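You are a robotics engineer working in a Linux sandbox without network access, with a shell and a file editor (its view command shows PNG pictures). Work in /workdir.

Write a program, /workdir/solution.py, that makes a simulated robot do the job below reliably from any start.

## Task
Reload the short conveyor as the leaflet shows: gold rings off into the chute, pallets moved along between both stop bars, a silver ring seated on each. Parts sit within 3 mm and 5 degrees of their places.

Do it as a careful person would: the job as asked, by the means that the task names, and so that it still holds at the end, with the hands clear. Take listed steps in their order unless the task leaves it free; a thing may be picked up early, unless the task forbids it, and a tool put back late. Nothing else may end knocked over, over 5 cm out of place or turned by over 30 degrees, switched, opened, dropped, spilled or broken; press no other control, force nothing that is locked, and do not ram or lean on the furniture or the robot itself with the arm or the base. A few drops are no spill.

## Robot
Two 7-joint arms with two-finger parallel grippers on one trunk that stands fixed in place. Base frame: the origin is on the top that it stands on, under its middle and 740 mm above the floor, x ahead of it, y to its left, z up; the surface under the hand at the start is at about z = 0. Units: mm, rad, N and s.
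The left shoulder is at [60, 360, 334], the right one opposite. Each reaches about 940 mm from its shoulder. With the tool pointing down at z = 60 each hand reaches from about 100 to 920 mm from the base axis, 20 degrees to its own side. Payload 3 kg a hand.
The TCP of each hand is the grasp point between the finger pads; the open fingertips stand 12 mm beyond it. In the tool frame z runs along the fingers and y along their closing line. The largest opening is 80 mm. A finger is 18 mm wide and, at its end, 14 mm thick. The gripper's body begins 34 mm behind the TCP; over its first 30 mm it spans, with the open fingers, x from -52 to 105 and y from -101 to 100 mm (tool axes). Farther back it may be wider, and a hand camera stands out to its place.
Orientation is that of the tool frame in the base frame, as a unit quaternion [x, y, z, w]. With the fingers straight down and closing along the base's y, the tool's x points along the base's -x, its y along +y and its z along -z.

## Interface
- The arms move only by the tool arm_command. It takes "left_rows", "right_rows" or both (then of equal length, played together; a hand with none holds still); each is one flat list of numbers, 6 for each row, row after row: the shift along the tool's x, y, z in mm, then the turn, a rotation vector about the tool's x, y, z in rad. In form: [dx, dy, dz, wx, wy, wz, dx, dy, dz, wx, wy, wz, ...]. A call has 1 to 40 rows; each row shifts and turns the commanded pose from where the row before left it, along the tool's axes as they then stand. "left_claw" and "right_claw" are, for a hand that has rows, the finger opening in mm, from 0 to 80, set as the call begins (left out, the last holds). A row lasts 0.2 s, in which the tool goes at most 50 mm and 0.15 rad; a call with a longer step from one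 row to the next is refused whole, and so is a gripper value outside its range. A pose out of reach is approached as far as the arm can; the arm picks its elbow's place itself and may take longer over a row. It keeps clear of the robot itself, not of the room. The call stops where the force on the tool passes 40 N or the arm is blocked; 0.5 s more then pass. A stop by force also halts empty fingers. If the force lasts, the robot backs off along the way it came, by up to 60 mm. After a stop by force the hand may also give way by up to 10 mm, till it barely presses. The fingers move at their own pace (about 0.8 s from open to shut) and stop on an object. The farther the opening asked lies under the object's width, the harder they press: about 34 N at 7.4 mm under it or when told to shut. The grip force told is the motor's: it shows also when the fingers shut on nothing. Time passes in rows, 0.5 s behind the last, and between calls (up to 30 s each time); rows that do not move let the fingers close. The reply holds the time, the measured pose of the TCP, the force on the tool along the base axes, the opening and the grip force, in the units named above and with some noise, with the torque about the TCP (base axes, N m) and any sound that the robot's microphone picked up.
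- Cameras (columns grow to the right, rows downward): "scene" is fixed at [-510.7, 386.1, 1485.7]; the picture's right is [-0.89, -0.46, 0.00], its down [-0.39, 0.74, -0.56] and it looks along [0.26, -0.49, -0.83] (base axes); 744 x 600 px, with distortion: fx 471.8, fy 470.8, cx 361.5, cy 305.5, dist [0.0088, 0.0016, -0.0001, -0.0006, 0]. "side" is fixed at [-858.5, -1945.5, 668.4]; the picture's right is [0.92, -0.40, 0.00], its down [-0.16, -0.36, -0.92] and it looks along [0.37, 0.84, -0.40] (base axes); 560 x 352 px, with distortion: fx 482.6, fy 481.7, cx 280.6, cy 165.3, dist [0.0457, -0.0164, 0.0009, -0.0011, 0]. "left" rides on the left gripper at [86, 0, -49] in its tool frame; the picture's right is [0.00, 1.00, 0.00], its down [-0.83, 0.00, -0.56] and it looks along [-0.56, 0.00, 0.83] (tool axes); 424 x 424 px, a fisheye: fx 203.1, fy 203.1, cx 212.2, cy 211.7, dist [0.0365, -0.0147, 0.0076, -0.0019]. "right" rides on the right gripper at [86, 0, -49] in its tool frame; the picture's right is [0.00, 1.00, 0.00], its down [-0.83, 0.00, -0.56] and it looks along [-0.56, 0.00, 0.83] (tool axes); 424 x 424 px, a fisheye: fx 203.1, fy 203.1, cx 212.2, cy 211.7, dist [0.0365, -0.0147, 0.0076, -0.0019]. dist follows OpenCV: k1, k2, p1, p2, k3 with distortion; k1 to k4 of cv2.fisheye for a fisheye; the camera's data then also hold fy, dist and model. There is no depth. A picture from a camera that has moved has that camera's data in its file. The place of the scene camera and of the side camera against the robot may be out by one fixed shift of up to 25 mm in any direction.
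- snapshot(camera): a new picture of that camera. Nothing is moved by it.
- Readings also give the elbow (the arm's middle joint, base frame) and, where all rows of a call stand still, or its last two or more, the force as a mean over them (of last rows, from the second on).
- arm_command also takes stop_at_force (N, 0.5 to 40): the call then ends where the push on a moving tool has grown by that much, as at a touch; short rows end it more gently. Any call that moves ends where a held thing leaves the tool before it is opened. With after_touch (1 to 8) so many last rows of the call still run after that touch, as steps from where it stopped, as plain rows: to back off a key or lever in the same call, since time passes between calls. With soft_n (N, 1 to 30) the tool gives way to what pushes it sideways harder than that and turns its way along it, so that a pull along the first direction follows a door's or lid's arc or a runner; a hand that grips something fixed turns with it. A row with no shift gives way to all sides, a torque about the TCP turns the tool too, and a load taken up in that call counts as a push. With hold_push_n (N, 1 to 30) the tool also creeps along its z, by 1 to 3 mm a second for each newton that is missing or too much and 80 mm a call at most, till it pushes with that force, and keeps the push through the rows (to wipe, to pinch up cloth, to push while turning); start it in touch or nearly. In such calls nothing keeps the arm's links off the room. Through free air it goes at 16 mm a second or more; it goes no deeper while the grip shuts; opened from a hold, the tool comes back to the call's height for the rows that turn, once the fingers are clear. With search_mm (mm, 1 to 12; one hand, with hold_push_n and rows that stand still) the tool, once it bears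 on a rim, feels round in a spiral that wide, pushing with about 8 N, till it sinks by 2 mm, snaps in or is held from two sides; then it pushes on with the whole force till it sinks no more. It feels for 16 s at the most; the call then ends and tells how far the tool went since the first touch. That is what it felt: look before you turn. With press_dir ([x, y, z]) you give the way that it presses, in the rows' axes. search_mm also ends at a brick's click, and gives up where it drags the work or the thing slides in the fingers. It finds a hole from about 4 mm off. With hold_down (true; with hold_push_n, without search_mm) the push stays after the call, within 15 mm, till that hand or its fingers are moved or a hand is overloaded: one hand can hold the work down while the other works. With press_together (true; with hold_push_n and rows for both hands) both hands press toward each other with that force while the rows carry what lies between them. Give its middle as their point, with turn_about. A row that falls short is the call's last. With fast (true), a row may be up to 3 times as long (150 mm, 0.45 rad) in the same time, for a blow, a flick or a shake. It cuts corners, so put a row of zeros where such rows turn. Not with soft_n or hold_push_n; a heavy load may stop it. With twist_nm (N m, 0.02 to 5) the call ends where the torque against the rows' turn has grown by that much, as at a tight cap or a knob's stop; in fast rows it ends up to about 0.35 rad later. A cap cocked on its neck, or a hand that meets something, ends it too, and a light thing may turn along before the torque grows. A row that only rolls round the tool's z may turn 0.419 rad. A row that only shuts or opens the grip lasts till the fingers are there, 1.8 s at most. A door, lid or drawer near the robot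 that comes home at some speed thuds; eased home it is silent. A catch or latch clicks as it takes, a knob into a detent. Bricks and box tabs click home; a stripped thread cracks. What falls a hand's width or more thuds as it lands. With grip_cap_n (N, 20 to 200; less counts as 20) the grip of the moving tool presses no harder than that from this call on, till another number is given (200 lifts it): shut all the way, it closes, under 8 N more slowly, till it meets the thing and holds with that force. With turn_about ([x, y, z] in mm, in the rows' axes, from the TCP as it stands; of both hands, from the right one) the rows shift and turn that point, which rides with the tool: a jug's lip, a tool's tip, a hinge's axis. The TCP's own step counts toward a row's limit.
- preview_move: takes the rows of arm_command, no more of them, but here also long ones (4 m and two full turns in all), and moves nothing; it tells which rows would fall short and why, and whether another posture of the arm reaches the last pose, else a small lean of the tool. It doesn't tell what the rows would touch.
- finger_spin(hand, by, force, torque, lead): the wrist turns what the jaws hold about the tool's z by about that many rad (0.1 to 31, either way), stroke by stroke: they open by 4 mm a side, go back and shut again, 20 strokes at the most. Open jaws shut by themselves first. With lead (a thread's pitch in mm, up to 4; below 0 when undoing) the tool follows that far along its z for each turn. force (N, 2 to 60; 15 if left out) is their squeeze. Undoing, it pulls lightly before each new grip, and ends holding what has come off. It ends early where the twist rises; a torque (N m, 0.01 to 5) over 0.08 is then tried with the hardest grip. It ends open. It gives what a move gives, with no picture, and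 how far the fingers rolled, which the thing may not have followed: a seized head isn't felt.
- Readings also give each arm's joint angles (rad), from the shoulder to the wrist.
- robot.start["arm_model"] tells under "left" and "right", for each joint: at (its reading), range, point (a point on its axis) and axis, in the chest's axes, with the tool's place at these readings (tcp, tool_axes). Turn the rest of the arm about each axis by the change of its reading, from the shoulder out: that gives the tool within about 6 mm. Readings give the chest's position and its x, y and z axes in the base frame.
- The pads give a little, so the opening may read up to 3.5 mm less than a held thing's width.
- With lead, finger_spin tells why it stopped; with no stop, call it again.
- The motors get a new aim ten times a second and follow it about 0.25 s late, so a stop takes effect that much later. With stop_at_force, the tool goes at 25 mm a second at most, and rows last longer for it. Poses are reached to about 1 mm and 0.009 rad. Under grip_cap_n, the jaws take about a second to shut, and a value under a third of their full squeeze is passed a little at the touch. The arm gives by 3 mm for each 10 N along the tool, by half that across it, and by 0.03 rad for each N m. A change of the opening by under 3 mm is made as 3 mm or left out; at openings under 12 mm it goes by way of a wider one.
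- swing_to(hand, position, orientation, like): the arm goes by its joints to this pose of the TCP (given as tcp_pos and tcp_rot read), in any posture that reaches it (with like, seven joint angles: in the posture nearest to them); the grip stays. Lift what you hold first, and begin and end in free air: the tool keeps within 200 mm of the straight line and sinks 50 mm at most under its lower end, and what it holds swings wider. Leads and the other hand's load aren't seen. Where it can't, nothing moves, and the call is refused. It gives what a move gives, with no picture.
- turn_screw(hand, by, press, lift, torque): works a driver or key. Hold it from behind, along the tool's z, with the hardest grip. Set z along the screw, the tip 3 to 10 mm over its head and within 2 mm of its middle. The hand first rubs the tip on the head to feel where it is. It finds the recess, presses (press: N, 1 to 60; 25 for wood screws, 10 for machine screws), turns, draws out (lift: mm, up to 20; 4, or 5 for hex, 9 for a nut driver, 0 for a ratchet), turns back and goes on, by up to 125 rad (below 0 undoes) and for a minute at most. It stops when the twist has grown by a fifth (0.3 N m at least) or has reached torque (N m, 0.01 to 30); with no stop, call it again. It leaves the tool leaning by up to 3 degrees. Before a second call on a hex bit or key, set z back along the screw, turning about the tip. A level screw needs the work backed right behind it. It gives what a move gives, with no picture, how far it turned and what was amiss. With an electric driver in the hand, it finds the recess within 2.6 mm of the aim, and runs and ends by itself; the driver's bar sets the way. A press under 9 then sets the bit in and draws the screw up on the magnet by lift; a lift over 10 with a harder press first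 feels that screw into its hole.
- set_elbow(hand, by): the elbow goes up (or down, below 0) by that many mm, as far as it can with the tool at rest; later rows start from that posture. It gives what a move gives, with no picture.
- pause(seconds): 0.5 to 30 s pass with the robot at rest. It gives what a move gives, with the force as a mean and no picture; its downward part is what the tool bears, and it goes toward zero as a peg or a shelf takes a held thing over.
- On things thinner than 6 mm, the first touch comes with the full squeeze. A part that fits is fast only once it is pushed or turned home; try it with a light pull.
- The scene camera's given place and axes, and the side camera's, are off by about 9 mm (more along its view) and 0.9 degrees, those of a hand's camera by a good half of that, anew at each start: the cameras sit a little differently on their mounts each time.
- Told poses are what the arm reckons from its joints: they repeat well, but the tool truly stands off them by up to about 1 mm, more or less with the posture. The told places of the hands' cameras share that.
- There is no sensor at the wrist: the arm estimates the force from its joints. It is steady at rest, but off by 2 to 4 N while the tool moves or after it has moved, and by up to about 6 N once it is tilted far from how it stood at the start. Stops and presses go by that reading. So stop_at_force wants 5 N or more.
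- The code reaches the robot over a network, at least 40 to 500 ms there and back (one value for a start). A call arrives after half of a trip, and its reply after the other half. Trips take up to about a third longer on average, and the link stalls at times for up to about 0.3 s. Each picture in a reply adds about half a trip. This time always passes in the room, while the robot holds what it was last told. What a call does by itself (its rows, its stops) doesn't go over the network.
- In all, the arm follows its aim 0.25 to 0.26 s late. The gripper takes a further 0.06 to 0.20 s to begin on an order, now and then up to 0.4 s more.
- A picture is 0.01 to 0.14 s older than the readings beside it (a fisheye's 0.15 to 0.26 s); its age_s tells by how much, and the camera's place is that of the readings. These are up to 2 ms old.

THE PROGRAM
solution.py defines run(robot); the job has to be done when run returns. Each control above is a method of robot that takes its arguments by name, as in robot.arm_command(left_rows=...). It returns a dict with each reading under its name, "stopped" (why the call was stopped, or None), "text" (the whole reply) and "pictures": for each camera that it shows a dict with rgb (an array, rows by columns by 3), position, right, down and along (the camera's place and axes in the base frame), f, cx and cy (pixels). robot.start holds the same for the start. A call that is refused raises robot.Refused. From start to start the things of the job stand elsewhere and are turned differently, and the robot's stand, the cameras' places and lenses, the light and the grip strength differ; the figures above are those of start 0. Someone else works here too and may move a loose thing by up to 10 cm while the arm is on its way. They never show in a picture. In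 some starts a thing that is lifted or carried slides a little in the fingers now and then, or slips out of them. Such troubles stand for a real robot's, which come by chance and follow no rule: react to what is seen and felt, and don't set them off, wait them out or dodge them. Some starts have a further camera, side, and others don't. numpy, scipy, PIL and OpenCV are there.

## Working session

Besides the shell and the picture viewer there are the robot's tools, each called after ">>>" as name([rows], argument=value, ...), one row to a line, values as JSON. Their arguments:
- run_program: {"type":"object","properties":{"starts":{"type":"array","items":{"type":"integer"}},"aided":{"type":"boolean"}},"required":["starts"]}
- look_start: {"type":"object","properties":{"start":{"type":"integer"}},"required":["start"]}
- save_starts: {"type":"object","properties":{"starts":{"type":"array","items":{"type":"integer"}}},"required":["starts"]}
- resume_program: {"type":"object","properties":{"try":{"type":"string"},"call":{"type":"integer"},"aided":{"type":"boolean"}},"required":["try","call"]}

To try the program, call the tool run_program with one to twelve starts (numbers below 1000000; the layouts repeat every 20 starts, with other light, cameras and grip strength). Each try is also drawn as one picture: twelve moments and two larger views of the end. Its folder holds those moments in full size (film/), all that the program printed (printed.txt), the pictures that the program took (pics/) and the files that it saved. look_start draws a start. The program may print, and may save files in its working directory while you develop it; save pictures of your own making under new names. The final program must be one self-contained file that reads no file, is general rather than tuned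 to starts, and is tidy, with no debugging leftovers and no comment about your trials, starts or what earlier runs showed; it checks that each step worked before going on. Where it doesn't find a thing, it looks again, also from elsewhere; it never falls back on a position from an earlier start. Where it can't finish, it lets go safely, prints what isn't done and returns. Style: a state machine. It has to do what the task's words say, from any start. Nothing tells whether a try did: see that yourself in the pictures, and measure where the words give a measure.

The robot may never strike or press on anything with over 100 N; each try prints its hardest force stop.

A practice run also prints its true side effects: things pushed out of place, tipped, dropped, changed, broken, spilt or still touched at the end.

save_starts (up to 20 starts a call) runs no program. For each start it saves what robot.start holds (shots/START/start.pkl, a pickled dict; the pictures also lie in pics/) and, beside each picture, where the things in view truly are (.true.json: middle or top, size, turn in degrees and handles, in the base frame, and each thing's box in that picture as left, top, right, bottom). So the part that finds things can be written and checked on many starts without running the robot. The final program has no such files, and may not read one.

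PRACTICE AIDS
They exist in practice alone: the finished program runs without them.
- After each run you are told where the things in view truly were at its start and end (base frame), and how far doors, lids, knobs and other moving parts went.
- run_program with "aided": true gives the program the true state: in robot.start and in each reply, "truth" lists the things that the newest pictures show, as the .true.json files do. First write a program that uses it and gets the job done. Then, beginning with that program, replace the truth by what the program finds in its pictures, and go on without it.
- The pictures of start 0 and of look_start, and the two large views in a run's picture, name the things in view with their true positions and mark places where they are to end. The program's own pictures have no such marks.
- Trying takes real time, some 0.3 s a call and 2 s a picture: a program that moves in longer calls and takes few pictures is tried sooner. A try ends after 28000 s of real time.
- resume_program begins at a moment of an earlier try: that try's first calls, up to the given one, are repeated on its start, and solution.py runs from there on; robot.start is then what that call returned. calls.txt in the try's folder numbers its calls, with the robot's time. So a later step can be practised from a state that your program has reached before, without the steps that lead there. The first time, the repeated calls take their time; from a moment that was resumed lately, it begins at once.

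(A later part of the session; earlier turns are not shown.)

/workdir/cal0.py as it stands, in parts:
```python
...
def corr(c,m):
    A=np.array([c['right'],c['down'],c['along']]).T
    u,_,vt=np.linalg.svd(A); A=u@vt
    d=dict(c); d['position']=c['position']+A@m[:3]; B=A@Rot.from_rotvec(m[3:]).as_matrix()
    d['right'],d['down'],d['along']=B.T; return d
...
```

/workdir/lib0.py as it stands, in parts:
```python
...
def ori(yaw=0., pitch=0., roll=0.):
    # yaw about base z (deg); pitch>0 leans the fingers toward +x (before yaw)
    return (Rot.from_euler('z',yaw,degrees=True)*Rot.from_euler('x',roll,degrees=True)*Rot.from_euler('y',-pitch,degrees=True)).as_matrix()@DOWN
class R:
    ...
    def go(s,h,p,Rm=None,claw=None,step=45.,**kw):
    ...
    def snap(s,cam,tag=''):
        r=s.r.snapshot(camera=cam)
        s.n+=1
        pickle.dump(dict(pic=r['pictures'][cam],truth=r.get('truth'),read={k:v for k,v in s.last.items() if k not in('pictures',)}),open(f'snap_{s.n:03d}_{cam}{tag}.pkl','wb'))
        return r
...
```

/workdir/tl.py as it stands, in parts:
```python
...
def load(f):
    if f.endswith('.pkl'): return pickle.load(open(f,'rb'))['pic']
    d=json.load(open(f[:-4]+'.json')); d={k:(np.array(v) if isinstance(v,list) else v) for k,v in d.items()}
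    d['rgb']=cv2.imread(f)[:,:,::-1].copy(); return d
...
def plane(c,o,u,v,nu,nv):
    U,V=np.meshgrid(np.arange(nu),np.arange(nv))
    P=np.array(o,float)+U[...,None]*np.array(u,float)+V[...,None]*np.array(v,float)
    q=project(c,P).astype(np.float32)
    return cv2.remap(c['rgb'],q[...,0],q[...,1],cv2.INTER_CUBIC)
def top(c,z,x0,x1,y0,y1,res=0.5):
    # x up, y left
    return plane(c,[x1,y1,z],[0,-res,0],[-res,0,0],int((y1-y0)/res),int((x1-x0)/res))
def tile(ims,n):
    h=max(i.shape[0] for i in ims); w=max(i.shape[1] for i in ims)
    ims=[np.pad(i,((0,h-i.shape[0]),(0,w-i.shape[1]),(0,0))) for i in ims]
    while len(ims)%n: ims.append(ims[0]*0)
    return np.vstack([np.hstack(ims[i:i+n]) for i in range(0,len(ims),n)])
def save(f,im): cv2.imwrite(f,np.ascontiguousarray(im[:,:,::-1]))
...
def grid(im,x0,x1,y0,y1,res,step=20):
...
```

View /workdir/v/a.png

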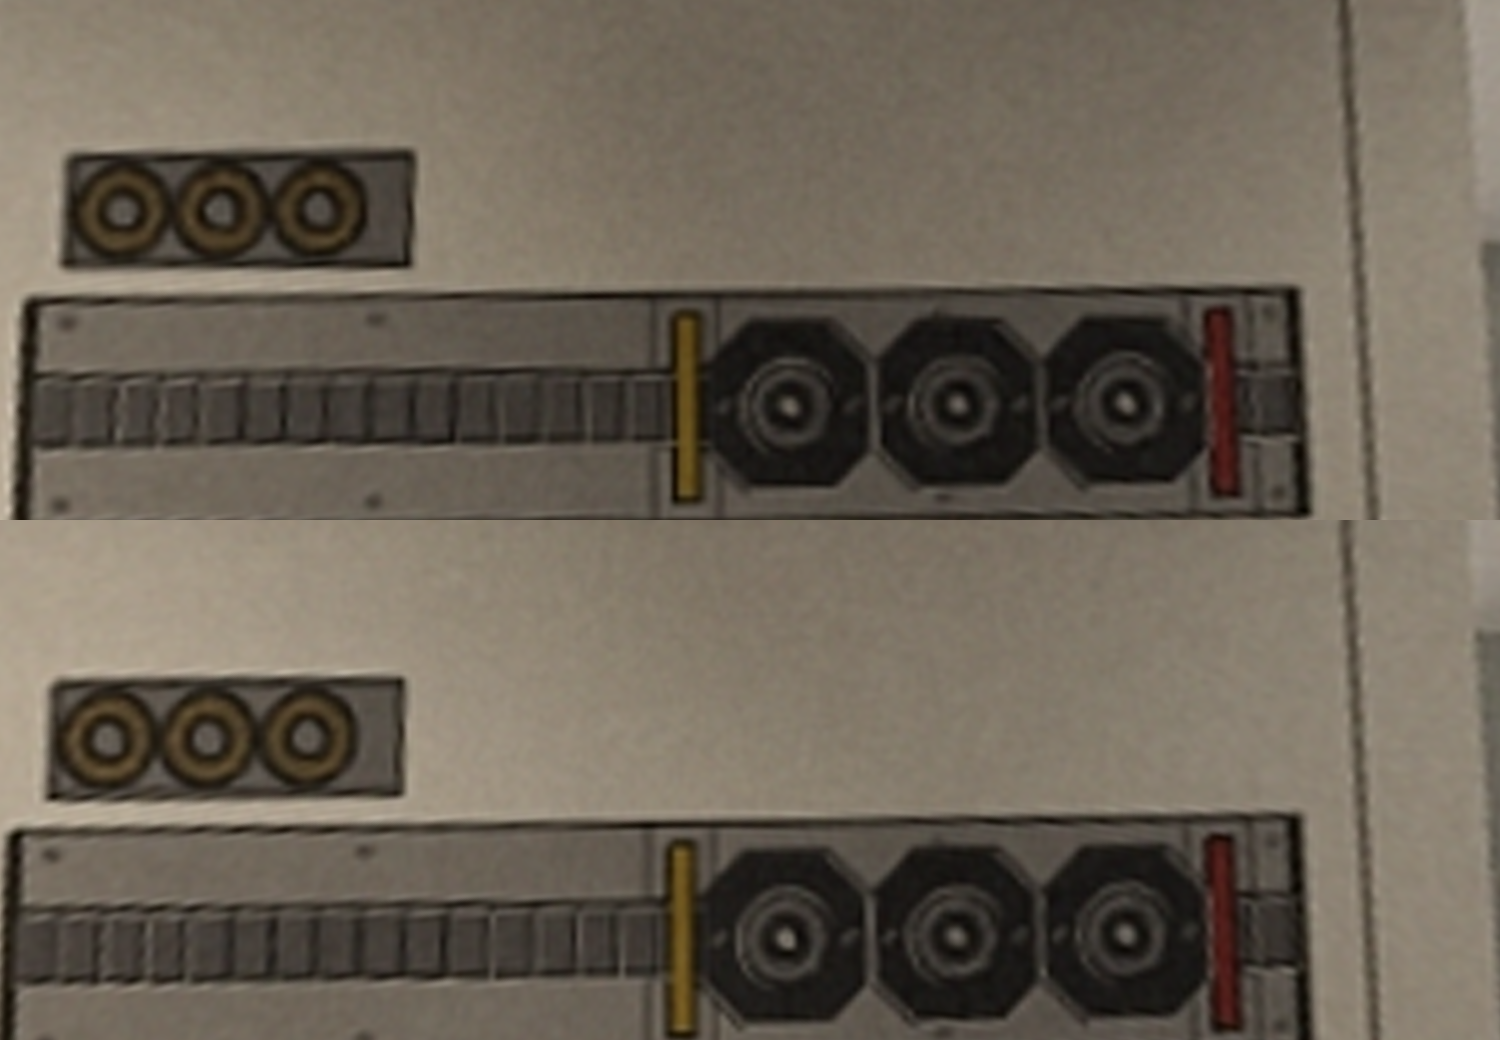

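View /workdir/v/b.png

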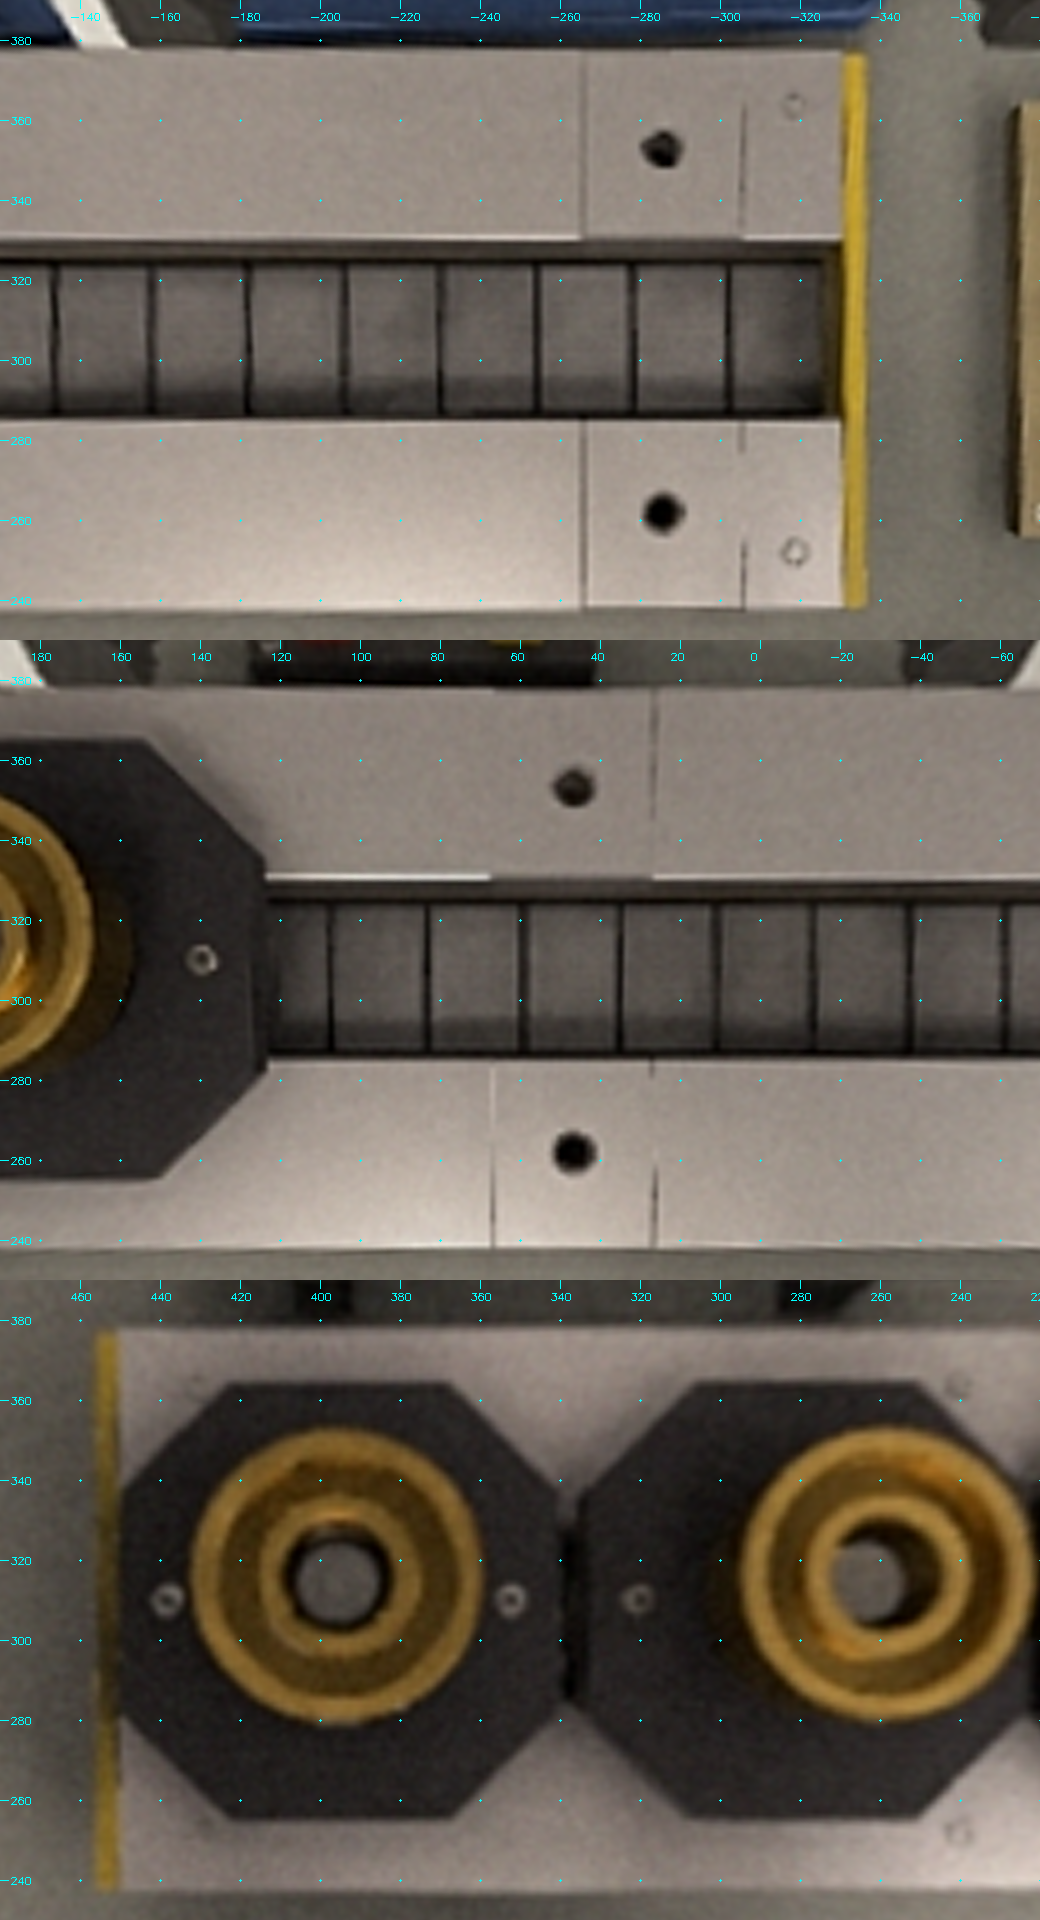

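```bash
cd /workdir; python3 - <<'E'
from cal0 import *
M=pickle.load(open('M1.pkl','rb'))
fs=sorted(glob.glob('runs/004_start1/snap*right.pkl'))
L=[corr(load(f),M['right']) for f in fs]
for i in (0,2):
    c=L[i]
    a=np.radians(65)
    n=np.array([np.sin(a),0,-np.cos(a)]); v=np.array([-np.cos(a),0,-np.sin(a)]); u=np.array([0,-1,0.])
    r=.06
    o=c['position']+n*68-u*43-v*(17 if i==0 else 5)
    im=plane(c,o,u*r,v*r,1500,620).astype(np.float32); g=im.mean(2)
    def cen(x,y,R,s,G=g):
        for _ in range(5):
            yy,xx=np.mgrid[:620,:1500]; m=np.hypot(xx-x,yy-y)<R
            w=s*G[m]; w=np.clip(w-(w.max()+np.median(w))/2,0,None)
            x,y=(w*xx[m]).sum()/w.sum(),(w*yy[m]).sum()/w.sum()
        return x,y
    if i==0: S=[(68,322),(60,503),(376,318),(374,501),(1269,312),(1277,492)]; G=[(124,211),(222,210),(320,209)]; P=[(790,406),(958,404),(1127,403)]
    else: S=[(52,335),(44,522),(365,331),(365,519),(1272,321),(1279,506)]; G=[(106,222),(208,221),(309,219)]; P=[(788,418),(957,416),(1126,414)]
    S=[cen(*p,14,-1) for p in S]; W=[(364,438),(252,438),(364,240),(252,240),(364,-318),(252,-318)]
    Hm,_=cv2.findHomography(np.array(S),np.array(W,float))
    T=lambda p: np.round(cv2.perspectiveTransform(np.array([p],float),Hm)[0],1)
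    print(T(S)-W)
    print('gold',T([cen(*p,24,1,im[...,2]) for p in G]).tolist()); print('peg',T([cen(*p,18,1) for p in P]).tolist())
    print('bars',T([cen(685,410,40,1,im[...,0]-im[...,2]),cen(1221,405,40,1,im[...,0]-im[...,2])]).tolist())
    A=np.array([[0,-2,2*470],[-2,0,2*480],[0,0,1.]])
    w=cv2.warpPerspective(im,A@Hm,(1640,520),flags=cv2.INTER_CUBIC).clip(0,255).astype(np.uint8)
    if i==0: w0=w
save('v/a.png',np.vstack([grid(x,220,480,-350,470,.5) for x in (w0,w)]))
E
```

```text
[[ 0.6 -0.3]
 [-0.8 -0.3]
 [ 0.6  0.4]
 [-0.3  0.5]
 [-1.3 -0.1]
 [ 1.2 -0.1]]
gold [[434.7, 404.8], [434.7, 342.2], [435.2, 278.5]]
peg [[307.9, -19.7], [308.4, -124.3], [308.0, -227.8]]
bars [[304.2, 44.6], [305.7, -286.3]]
[[ 0.7 -1.3]
 [-0.5  1. ]
 [-0.2  1.8]
 [-0.1 -1.4]
 [-0.5 -0.5]
 [ 0.6  0.4]]
gold [[432.0, 402.7], [431.2, 340.3], [431.1, 278.9]]
peg [[307.4, -18.7], [307.7, -121.0], [307.2, -222.5]]
bars [[312.6, 45.5], [308.3, -279.7]]
```

View /workdir/v/a.png

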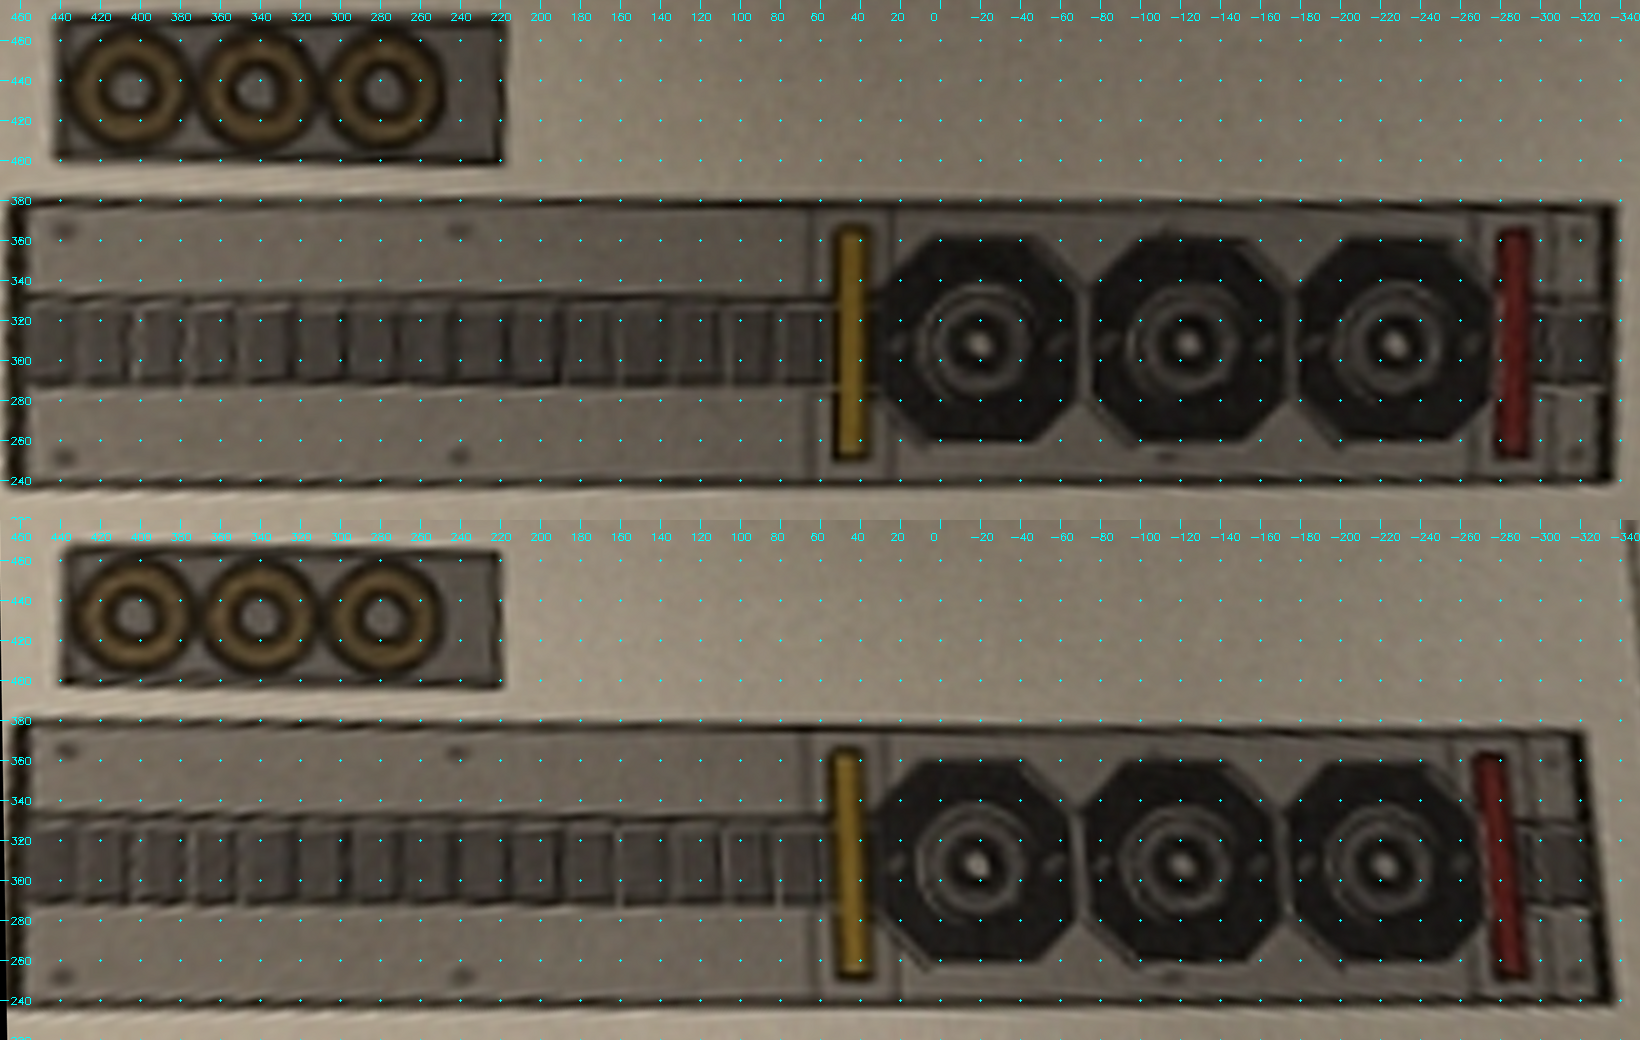

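```bash
cd /workdir; python3 - <<'E'
from cal0 import *
M=pickle.load(open('M1.pkl','rb'))
fs=sorted(glob.glob('runs/004_start1/snap*left.pkl'))
LL=[corr(load(f),M['left']) for f in fs]
b=(345,385,410,470,.1)
b2=(345,385,210,270,.1)
R3=[corr(load(f),M['right']) for f in sorted(glob.glob('runs/003_start1/snap*right.pkl'))]
b3=(345,385,-150,-90,.1)
ex=tile([grid(top(LL[16],60,*b),*b,5),grid(top(LL[14],60,*b2),*b2,5),grid(top(R3[8],60,*b3),*b3,5)],3)
fs=sorted(glob.glob('runs/004_start1/snap*right.pkl'))
L=[corr(load(f),M['right']) for f in fs]
for i in (0,2):
    c=L[i]
    a=np.radians(65)
    n=np.array([np.sin(a),0,-np.cos(a)]); v=np.array([-np.cos(a),0,-np.sin(a)]); u=np.array([0,-1,0.])
    r=.06
    o=c['position']+n*68-u*43-v*(17 if i==0 else 5)
    im=plane(c,o,u*r,v*r,1500,620).astype(np.float32); g=im.mean(2)
    def cen(x,y,R,s,G=g):
        for _ in range(5):
            yy,xx=np.mgrid[:620,:1500]; m=np.hypot(xx-x,yy-y)<R
            w=s*G[m]; w=np.clip(w-(w.max()+np.median(w))/2,0,None)
            x,y=(w*xx[m]).sum()/w.sum(),(w*yy[m]).sum()/w.sum()
        return x,y
    if i==0: S=[(68,322),(60,503),(376,318),(374,501),(1269,312),(1277,492)]; G=[(124,211),(222,210),(320,209)]; P=[(790,406),(958,404),(1127,403)]
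    else: S=[(52,335),(44,522),(365,331),(365,519),(1272,321),(1279,506)]; G=[(106,222),(208,221),(309,219)]; P=[(788,418),(957,416),(1126,414)]
    S=[cen(*p,11,-1) for p in S]; W=[(364,430),(252,430),(364,240),(252,240),(364,-318),(252,-318)]
    Hm,_=cv2.findHomography(np.array(S),np.array(W,float))
    T=lambda p: np.round(cv2.perspectiveTransform(np.array([p],float),Hm)[0],1)
    print((T(S)-W).round(1).tolist())
    print('gold',T([cen(*p,24,1,im[...,2]) for p in G]).tolist()); print('peg',T([cen(*p,18,1) for p in P]).tolist())
    print('bars',T([cen(685,410,40,1,im[...,0]-im[...,2]),cen(1221,405,40,1,im[...,0]-im[...,2])]).tolist())
    A=np.array([[0,-2,2*470],[-2,0,2*480],[0,0,1.]])
    w=cv2.warpPerspective(im,A@Hm,(1640,520),flags=cv2.INTER_CUBIC).clip(0,255).astype(np.uint8)
    if i==0: w0=w
save('v/a.png',tile([grid(w0,220,480,-350,470,.5),ex],1))
E
```

```text
[[-0.2, 0.1], [0.1, 0.0], [0.3, -0.1], [-0.1, 0.1], [-0.1, 0.0], [0.0, 0.0]]
gold [[433.0, 398.6], [433.4, 338.4], [434.3, 276.9]]
peg [[307.9, -16.2], [308.4, -120.9], [308.0, -225.7]]
bars [[304.2, 47.8], [305.6, -285.4]]
[[-0.1, -0.5], [-0.4, 0.3], [0.6, 0.7], [0.0, -0.4], [-0.5, -0.2], [0.4, 0.1]]
gold [[433.2, 397.4], [433.2, 336.5], [433.9, 276.0]]
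peg [[308.1, -16.3], [308.9, -120.3], [308.7, -224.9]]
bars [[313.3, 47.8], [310.0, -284.8]]
```

View /workdir/v/a.png

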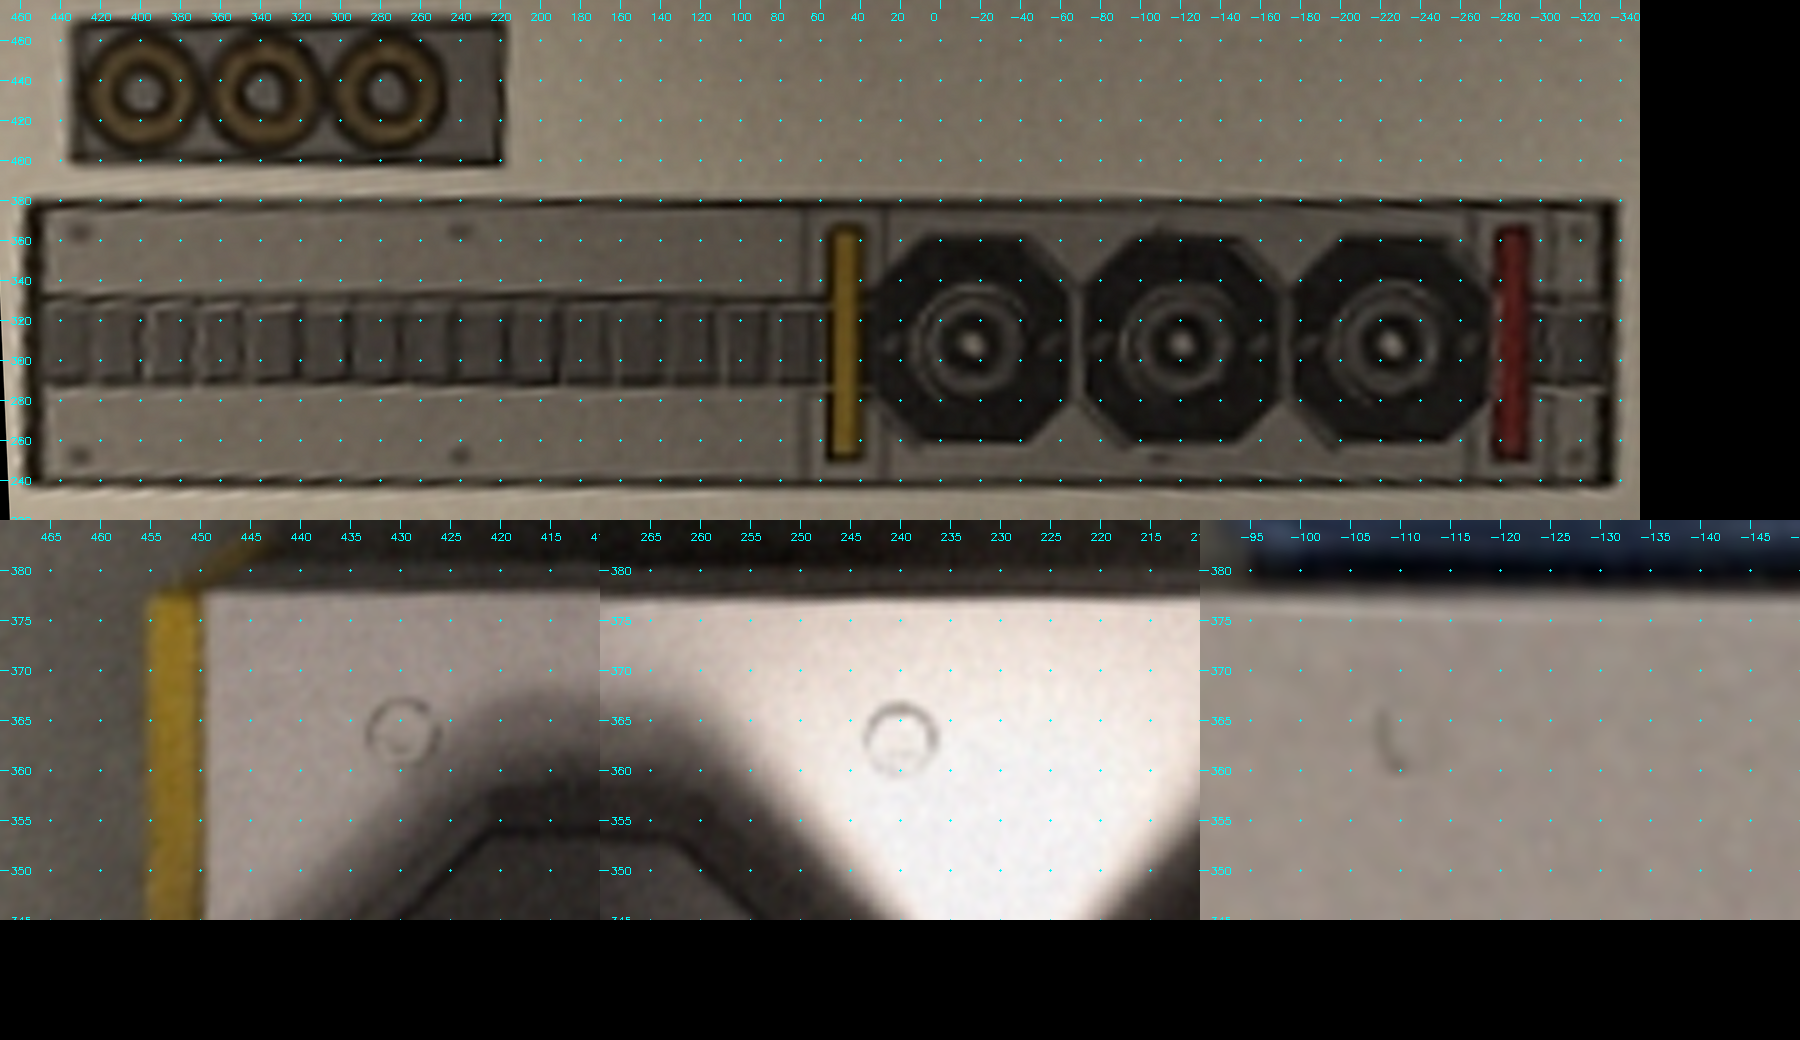

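```bash
cd /workdir; cat > body.py <<'E'
def run(robot):
    s=R(robot)
    s.go('right',[430,-300,250],ori())
    s.go('left',[430,330,250],ori())
    first=True
    for h,P in (('left',[258,345,111]),('left',[258,395,111]),('left',[258,235,111]),('left',[308,345,111]),('left',[383,348,74]),('right',[258,-336,80]),('right',[258,-386,80]),('right',[258,-326,105]),('right',[258,-226,105]),('right',[308,-336,80]),('right',[418,118,36])):
        for yaw in (0,-45,45,-90,90):
            for pitch in (0,-15,-25,-35):
                rows=s.rows(h,P,ori(yaw,pitch),n=12)
                r=robot.preview_move(**{h+'_rows':rows})
                if first: print(r); first=False
                print(h,P,yaw,pitch,'|',r['text'][:330].replace('\n',' / '))
E
cat lib0.py body.py > solution.py
python3 - <<'E'
from tl import *
ims=[]
for s in range(20):
    d=pickle.load(open(f'shots/{s}/start.pkl','rb'))
    th=[t for f in glob.glob(f'shots/{s}/pics/*.true.json') for t in json.load(open(f))['things'] if 'leaf' in t['name']][0]
    x,y,_=th['centre']
    h='right' if abs(d['right_tcp_pos'][1]-y)<abs(d['left_tcp_pos'][1]-y) else 'left'
    a=np.radians(65); v=np.array([-np.cos(a),0,-np.sin(a)])
    o=np.array([x-92,y+210,0])-v*295
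    ims.append(plane(d['pictures'][h],o,[0,-1.1,0],v*1.1,382,270))
save('v/a.png',tile(ims,4))
E
```

```text
(no output)
```

>>> run_program(starts=[2])

```text
start 2: the program ran to its end; ended at 40 s after 222 calls; force stops 0; side effects: none; picture: runs/005_start2/film.png
truly, at the start (base frame, mm): gold hub ring middle [258.0, 125.0, 98.0], turned 180.0 degrees; small pallet middle [258.0, 125.0, 71.0], turned -90.0 degrees; silver hub ring middle [414.0, -197.0, 15.0], turned -177.0 degrees; gold hub ring middle [258.0, 235.0, 98.0], turned 180.0 degrees; small pallet middle [258.0, 235.0, 71.0], turned -90.0 degrees; silver hub ring middle [419.0, -287.0, 15.0], turned -177.0 degrees; gold hub ring middle [258.0, 345.0, 98.0], turned 180.0 degrees; small pallet middle [258.0, 345.0, 71.0], turned -90.0 degrees; silver hub ring middle [423.0, -376.0, 15.0], turned -177.0 degrees; red stop bar middle [418.0, 68.0, 24.0], turned -90.0 degrees; yellow stop bar middle [418.0, 12.0, 24.0], turned -90.0 degrees; conveyor leaflet middle [598.0, -5.0, 133.0], turned -91.0 degrees; blank tray middle [419.0, -287.0, 6.0], turned -87.0 degrees; accordion spring middle [312.0, -469.0, 15.0], turned -90.0 degrees
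truly, at the end (base frame, mm): gold hub ring middle [258.0, 125.0, 98.0], turned 180.0 degrees; small pallet middle [258.0, 125.0, 71.0], turned -90.0 degrees; silver hub ring middle [414.0, -197.0, 15.0], turned -177.0 degrees; gold hub ring middle [258.0, 235.0, 98.0], turned 180.0 degrees; small pallet middle [258.0, 235.0, 71.0], turned -90.0 degrees; silver hub ring middle [419.0, -287.0, 15.0], turned -177.0 degrees; gold hub ring middle [258.0, 345.0, 98.0], turned 180.0 degrees; small pallet middle [258.0, 345.0, 71.0], turned -90.0 degrees; silver hub ring middle [423.0, -376.0, 15.0], turned -177.0 degrees; red stop bar middle [418.0, 68.0, 24.0], turned -90.0 degrees; yellow stop bar middle [418.0, 12.0, 24.0], turned -90.0 degrees; blank tray middle [419.0, -287.0, 6.0], turned -87.0 degrees; accordion spring middle [312.0, -469.0, 15.0], turned -90.0 degrees; accordion spring middle [268.0, -469.0, 15.0], turned -90.0 degrees; accordion spring middle [312.0, -513.0, 15.0], turned -90.0 degrees; accordion spring middle [224.0, -469.0, 15.0], turned -90.0 degrees
| every row is in reach
right [308, -336, 80] 0 -15 | every row is in reach
right [308, -336, 80] 0 -25 | every row is in reach
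right [308, -336, 80] 0 -35 | every row is in reach
right [308, -336, 80] -45 0 | every row is in reach
right [308, -336, 80] -45 -15 | every row is in reach
right [308, -336, 80] -45 -25 | every row is in reach
right [308, -336, 80] -45 -35 | every row is in reach
right [308, -336, 80] 45 0 | every row is in reach
right [308, -336, 80] 45 -15 | every row is in reach
right [308, -336, 80] 45 -25 | every row is in reach
right [308, -336, 80] 45 -35 | every row is in reach
right [308, -336, 80] -90 0 | every row is in reach
right [308, -336, 80] -90 -15 | every row is in reach
right [308, -336, 80] -90 -25 | every row is in reach
right [308, -336, 80] -90 -35 | every row is in reach
right [308, -336, 80] 90 0 | every row is in reach
right [308, -336, 80] 90 -15 | every row is in reach
right [308, -336, 80] 90 -25 | every row is in reach
right [308, -336, 80] 90 -35 | every row is in reach
right [418, 118, 36] 0 0 | every row is in reach
right [418, 118, 36] 0 -15 | every row is in reach
right [418, 118, 36] 0 -25 | every row is in reach
right [418, 118, 36] 0 -35 | every row is in reach
right [418, 118, 36] -45 0 | every row is in reach
right [418, 118, 36] -45 -15 | every row is in reach
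right [418, 118, 36] -45 -25 | every row is in reach
right [418, 118, 36] -45 -35 | every row is in reach
right [418, 118, 36] 45 0 | every row is in reach
right [418, 118, 36] 45 -15 | every row is in reach
right [418, 118, 36] 45 -25 | every row is in reach
right [418, 118, 36] 45 -35 | every row is in reach
right [418, 118, 36] -90 0 | every row is in reach
right [418, 118, 36] -90 -15 | every row is in reach
right [418, 118, 36] -90 -25 | every row is in reach
right [418, 118, 36] -90 -35 | every row is in reach
right [418, 118, 36] 90 0 | every row is in reach
right [418, 118, 36] 90 -15 | every row is in reach
right [418, 118, 36] 90 -25 | right hand would fall short: row 12 (row 12: the arm would meet the other arm; short by 32.0 mm and 0.105 rad; no clear posture reaches the last pose from here; it does with the tool turned by [0.0, -0.244, 0.105] rad about the base axes)
right [418, 118, 36] 90 -35 | right hand would fall short: row 11, 12 (row 11: the arm would meet the other arm; short by 24.0 mm and 0.087 rad; no clear posture reaches the last pose from here; it does with the tool turned by [0.0, -0.209, 0.157] rad about the base axes)
```

View /workdir/v/a.png

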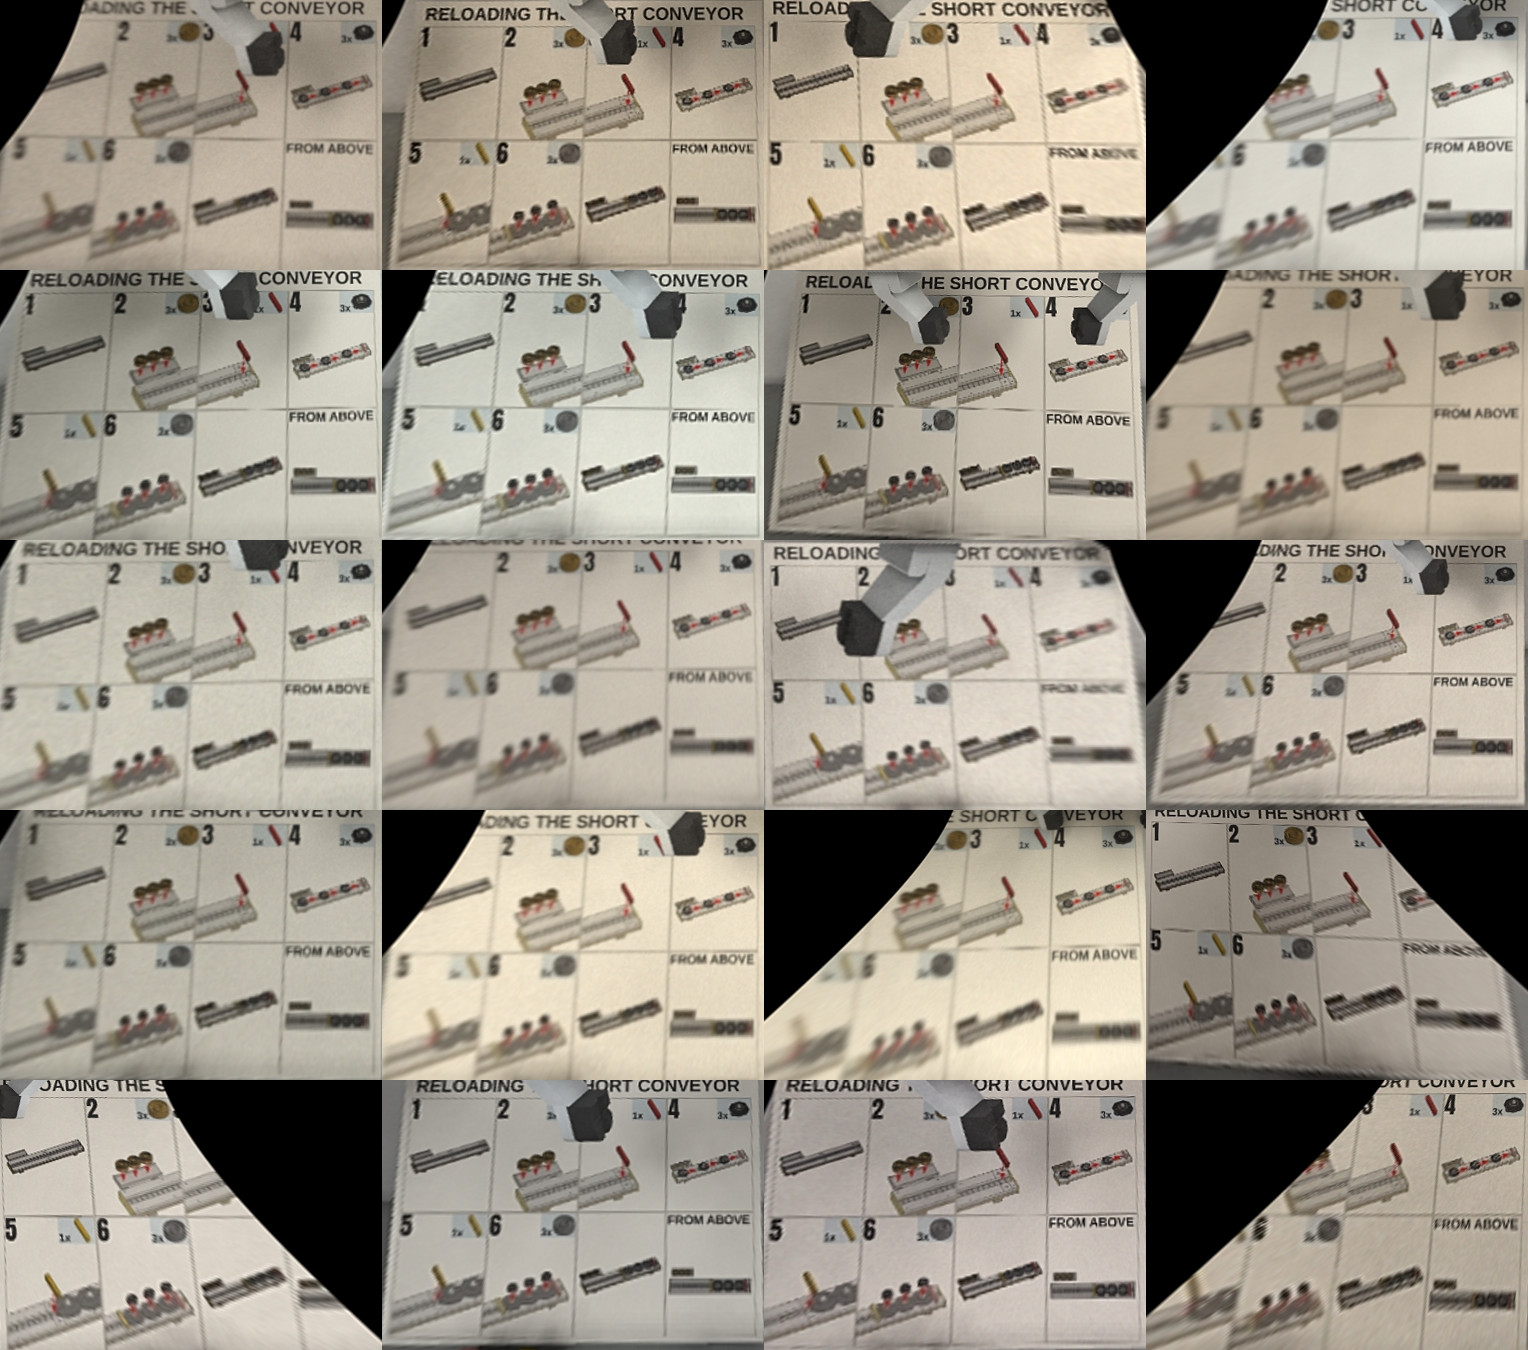

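```bash
cd /workdir; sed -n 3p runs/005_start2/printed.txt | cut -c1-900; python3 - <<'E'
import re,collections
T=collections.OrderedDict()
ex=[]
for l in open('runs/005_start2/printed.txt'):
    m=re.match(r'(left|right) (\[.*?\]) (\S+) (\S+) \| (.*)',l)
    if not m: continue
    t=m[5]
    v='ok' if 'every row' in t else re.search(r'short by ([\d.]+)',t)[1]
    if v!='ok': ex.append(l)
    T.setdefault((m[1],m[2]),{}).setdefault(m[3],[]).append(v)
for k,v in T.items(): print(k,' | '.join(f"{y}:"+','.join(z) for y,z in v.items()))
print(''.join(e[:330]+'\n' for e in ex[:3]+ex[30:33]))
E
```

```text
{'stopped': None, 'text': "left hand would fall short: row 8, 9, 10, 11, 12 (row 8: the arm would meet the robot's body; short by 10.0 mm and 0.0 rad; another posture of the arm reaches the last pose)", 'left hand would fall short': "row 8, 9, 10, 11, 12 (row 8: the arm would meet the robot's body; short by 10.0 mm and 0.0 rad; another posture of the arm reaches the last pose)", 'pictures': {}}
('left', '[258, 345, 111]') 0:10.0,9.0,ok,ok | -45:18.0,13.0,ok,ok | 45:12.0,6.0,ok,ok | -90:18.0,17.0,18.0,20.0 | 90:10.0,15.0,19.0,16.0
('left', '[258, 395, 111]') 0:19.0,6.0,ok,ok | -45:19.0,18.0,18.0,ok | 45:13.0,5.0,ok,ok | -90:19.0,5.0,12.0,17.0 | 90:13.0,5.0,17.0,ok
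('left', '[258, 235, 111]') 0:11.0,ok,ok,ok | -45:11.0,ok,ok,ok | 45:11.0,14.0,ok,ok | -90:11.0,ok,ok,ok | 90:11.0,5.0,5.0,20.0
('left', '[308, 345, 111]') 0:8.0,ok,ok,ok | -45:7.0,ok,ok,ok | 45:8.0,ok,ok,ok | -90:7.0,5.0,ok,ok | 90:8.0,11.0,ok,ok
('left', '[383, 348, 74]') 0:ok,ok,ok,ok | -45:ok,ok,ok,ok | 45:ok,ok,ok,ok | -90:ok,ok,ok,ok | 90:ok,ok,ok,ok
('right', '[258, -336, 80]') 0:9.0,17.0,ok,ok | -45:9.0,20.0,ok,ok | 45:9.0,6.0,ok,ok | -90:9.0,18.0,4.0,5.0 | 90:9.0,20.0,18.0,4.0
('right', '[258, -386, 80]') 0:15.0,16.0,ok,ok | -45:15.0,11.0,ok,ok | 45:7.0,5.0,21.0,ok | -90:15.0,12.0,6.0,ok | 90:7.0,8.0,13.0,19.0
('right', '[258, -326, 105]') 0:5.0,19.0,ok,ok | -45:5.0,6.0,ok,ok | 45:5.0,7.0,ok,ok | -90:5.0,17.0,6.0,7.0 | 90:18.0,13.0,14.0,ok
('right', '[258, -226, 105]') 0:20.0,ok,ok,ok | -45:21.0,6.0,ok,ok | 45:21.0,ok,ok,ok | -90:21.0,19.0,20.0,17.0 | 90:20.0,ok,ok,ok
('right', '[308, -336, 80]') 0:ok,ok,ok,ok | -45:ok,ok,ok,ok | 45:ok,ok,ok,ok | -90:ok,ok,ok,ok | 90:ok,ok,ok,ok
('right', '[418, 118, 36]') 0:ok,ok,ok,ok | -45:ok,ok,ok,ok | 45:ok,ok,ok,ok | -90:ok,ok,ok,ok | 90:ok,ok,32.0,24.0
left [258, 345, 111] 0 0 | left hand would fall short: row 8, 9, 10, 11, 12 (row 8: the arm would meet the robot's body; short by 10.0 mm and 0.0 rad; another posture of the arm reaches the last pose)

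left [258, 345, 111] 0 -15 | left hand would fall short: row 11, 12 (row 11: the arm would meet the robot's body; short by 9.0 mm and 0.017 rad; no clear posture reaches the last pose from here; it does with the tool turned by [-0.175, 0.192, 0.052] rad about the base axes)

left [258, 345, 111] -45 0 | left hand would fall short: row 8, 9, 10, 11, 12 (row 8: the arm would meet the robot's body; short by 18.0 mm and 0.07 rad; another posture of the arm reaches the last pose)

left [258, 235, 111] 45 0 | left hand would fall short: row 10, 11, 12 (row 10: joint 2, 4 at its end (1 is at the shoulder); short by 11.0 mm and 0.035 rad; another posture of the arm reaches the last pose)

left [258, 235, 111] 45 -15 | left hand would fall short: row 12 (row 12: the arm would meet the robot's body; short by 14.0 mm and 0.052 rad; another posture of the arm reaches the last pose)

left [258, 235, 111] -90 0 | left hand would fall short: row 10, 11, 12 (row 10: joint 2, 4 at its end (1 is at the shoulder); short by 11.0 mm and 0.07 rad; another posture of the arm reaches the last pose)
```

```bash
cd /workdir; cat > body.py <<'E'
def T(r,name): return [(t['centre'],t['yaw'],t['tilt']) for t in r['truth'] if name in t['name']]
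def claw(s,h,w):
    s.last=s.r.arm_command(**{h+'_rows':[0.]*6*2,h+'_claw':w})
    print('claw',w,s.last[h+'_grip_width'],s.last[h+'_finger_force'],s.last[h+'_force'],s.last[h+'_tcp_pos'],s.last['time'])
def run(robot):
    s=R(robot); st=robot.start
    red=T(st,'red')[0][0]; X=red[0]-160; Y=red[1]-58
    L=-28
    s.go('right',[430,-300,250],ori(0,L))
    s.go('left',[430,330,250],ori(0,L))
    for i in range(3):
        y=Y+335-110*i
        s.go('left',[X,y,160],ori(0,L),claw=80); s.snap('left','_g')
        s.go('left',[X,y,113.5],step=20); claw(s,'left',0)
        s.go('left',[X,y,145],step=10); print(T(s.snap('left','_held'),'gold'))
        yc=Y+338-60.7*i
        s.go('left',[X+125,yc,145],ori(-90,L))
        s.go('left',[X+125,yc,100]); print(T(s.snap('left','_held'),'gold'))
        s.go('left',[X+125,yc,70],step=4,stop_at_force=6); print(s.last['text'][-300:])
        claw(s,'left',70)
        s.go('left',[X+125,yc,150]); print(T(s.snap('left','_ch'),'gold'))
    s.go('left',[X,Y+225,160],ori(0,L),claw=80); s.snap('left','_peg')
    s.go('left',[X+40,Y+225,130],ori(0,-10)); s.snap('left','_peg')
    s.go('left',[X+70,Y+225,130],ori(0,0)); s.snap('left','_peg')
    s.go('left',[400,380,200],ori(0,L))
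    s.go('right',[red[0],red[1],100],ori(0,L),claw=40); s.snap('right','_bar')
    s.go('right',[red[0],red[1],38],step=20); claw(s,'right',0)
    s.go('right',[red[0],red[1],70],step=5); print(T(s.snap('right','_held'),'red'))
    s.go('right',[red[0],red[1],130]);
    s.go('right',[X+60,Y-200,130]); s.snap('right','_held')
    s.go('right',[X,Y-346,130]); s.snap('right','_held')
    s.go('right',[X,Y-346,100]); print(T(s.snap('right','_held'),'red'))
    s.go('right',[X,Y-346,70],step=4,stop_at_force=8); print(s.last['text'][-300:])
    claw(s,'right',40)
    s.go('right',[X,Y-346,150]); print(T(s.snap('right','_bar'),'red'))
    s.go('right',[400,-380,220])
    # push the pallets by the last peg
    s.go('left',[X,Y+335,160],ori(0,L),claw=50)
    s.go('left',[X,Y+335,104],step=20); claw(s,'left',0)
    for y in (Y+250,Y+100,Y-60):
        s.go('left',[X,y,104],step=15); print(T(s.snap('left','_push'),'pallet'))
    s.go('left',[X,Y-90,104],step=4,stop_at_force=8)
    claw(s,'left',50)
    s.go('left',[X,Y-80,170]); print(T(s.snap('left','_push'),'pallet'))
    s.go('left',[400,380,200],ori(0,L))
    s.go('right',[red[0],red[1]-56,150],ori(0,L),claw=40)
    s.go('right',[red[0],red[1]-56,100],ori(0,L),claw=40); s.snap('right','_bar')
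    s.go('right',[red[0],red[1]-56,48],step=20); claw(s,'right',0)
    s.go('right',[red[0],red[1]-56,80],step=5); print(T(s.snap('right','_held'),'yellow'))
    s.go('right',[red[0],red[1]-56,135]);
    s.go('right',[X,Y-13.5,135]); s.snap('right','_held')
    s.go('right',[X,Y-13.5,110]); print(T(s.snap('right','_held'),'yellow'))
    s.go('right',[X,Y-13.5,80],step=4,stop_at_force=8); print(s.last['text'][-300:])
    claw(s,'right',30)
    s.go('right',[X,Y-13.5,160]); print(T(s.snap('right','_bar'),'yellow'))
    for i,(c,_,_) in enumerate(sorted(T(st,'silver'),key=lambda t:t[0][1])):
        s.go('right',[X,Y-286+104*i,160],ori(0,L),claw=80); r=s.snap('right','_peg')
        pal=min(T(r,'pallet'),key=lambda t:abs(t[0][1]-(Y-286+104*i)))[0]
        s.go('right',[c[0],c[1],160],ori(0,L),claw=72)
        s.go('right',[c[0],c[1],90]); s.snap('right','_s')
        s.go('right',[c[0],c[1],27],step=20); claw(s,'right',0)
        s.go('right',[c[0],c[1],145]); s.snap('right','_held')
        s.go('right',[pal[0],pal[1],145]); s.snap('right','_held')
        s.go('right',[pal[0],pal[1],128]); print(T(s.snap('right','_held'),'silver'))
        s.go('right',[pal[0],pal[1],100],step=4,stop_at_force=8); print(s.last['text'][-300:])
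        claw(s,'right',80)
        s.go('right',[pal[0],pal[1],170]); print(T(s.snap('right','_done'),'silver'))
    s.go('right',[400,-380,220])
E
cat lib0.py body.py > solution.py
```

```text
(no output)
```

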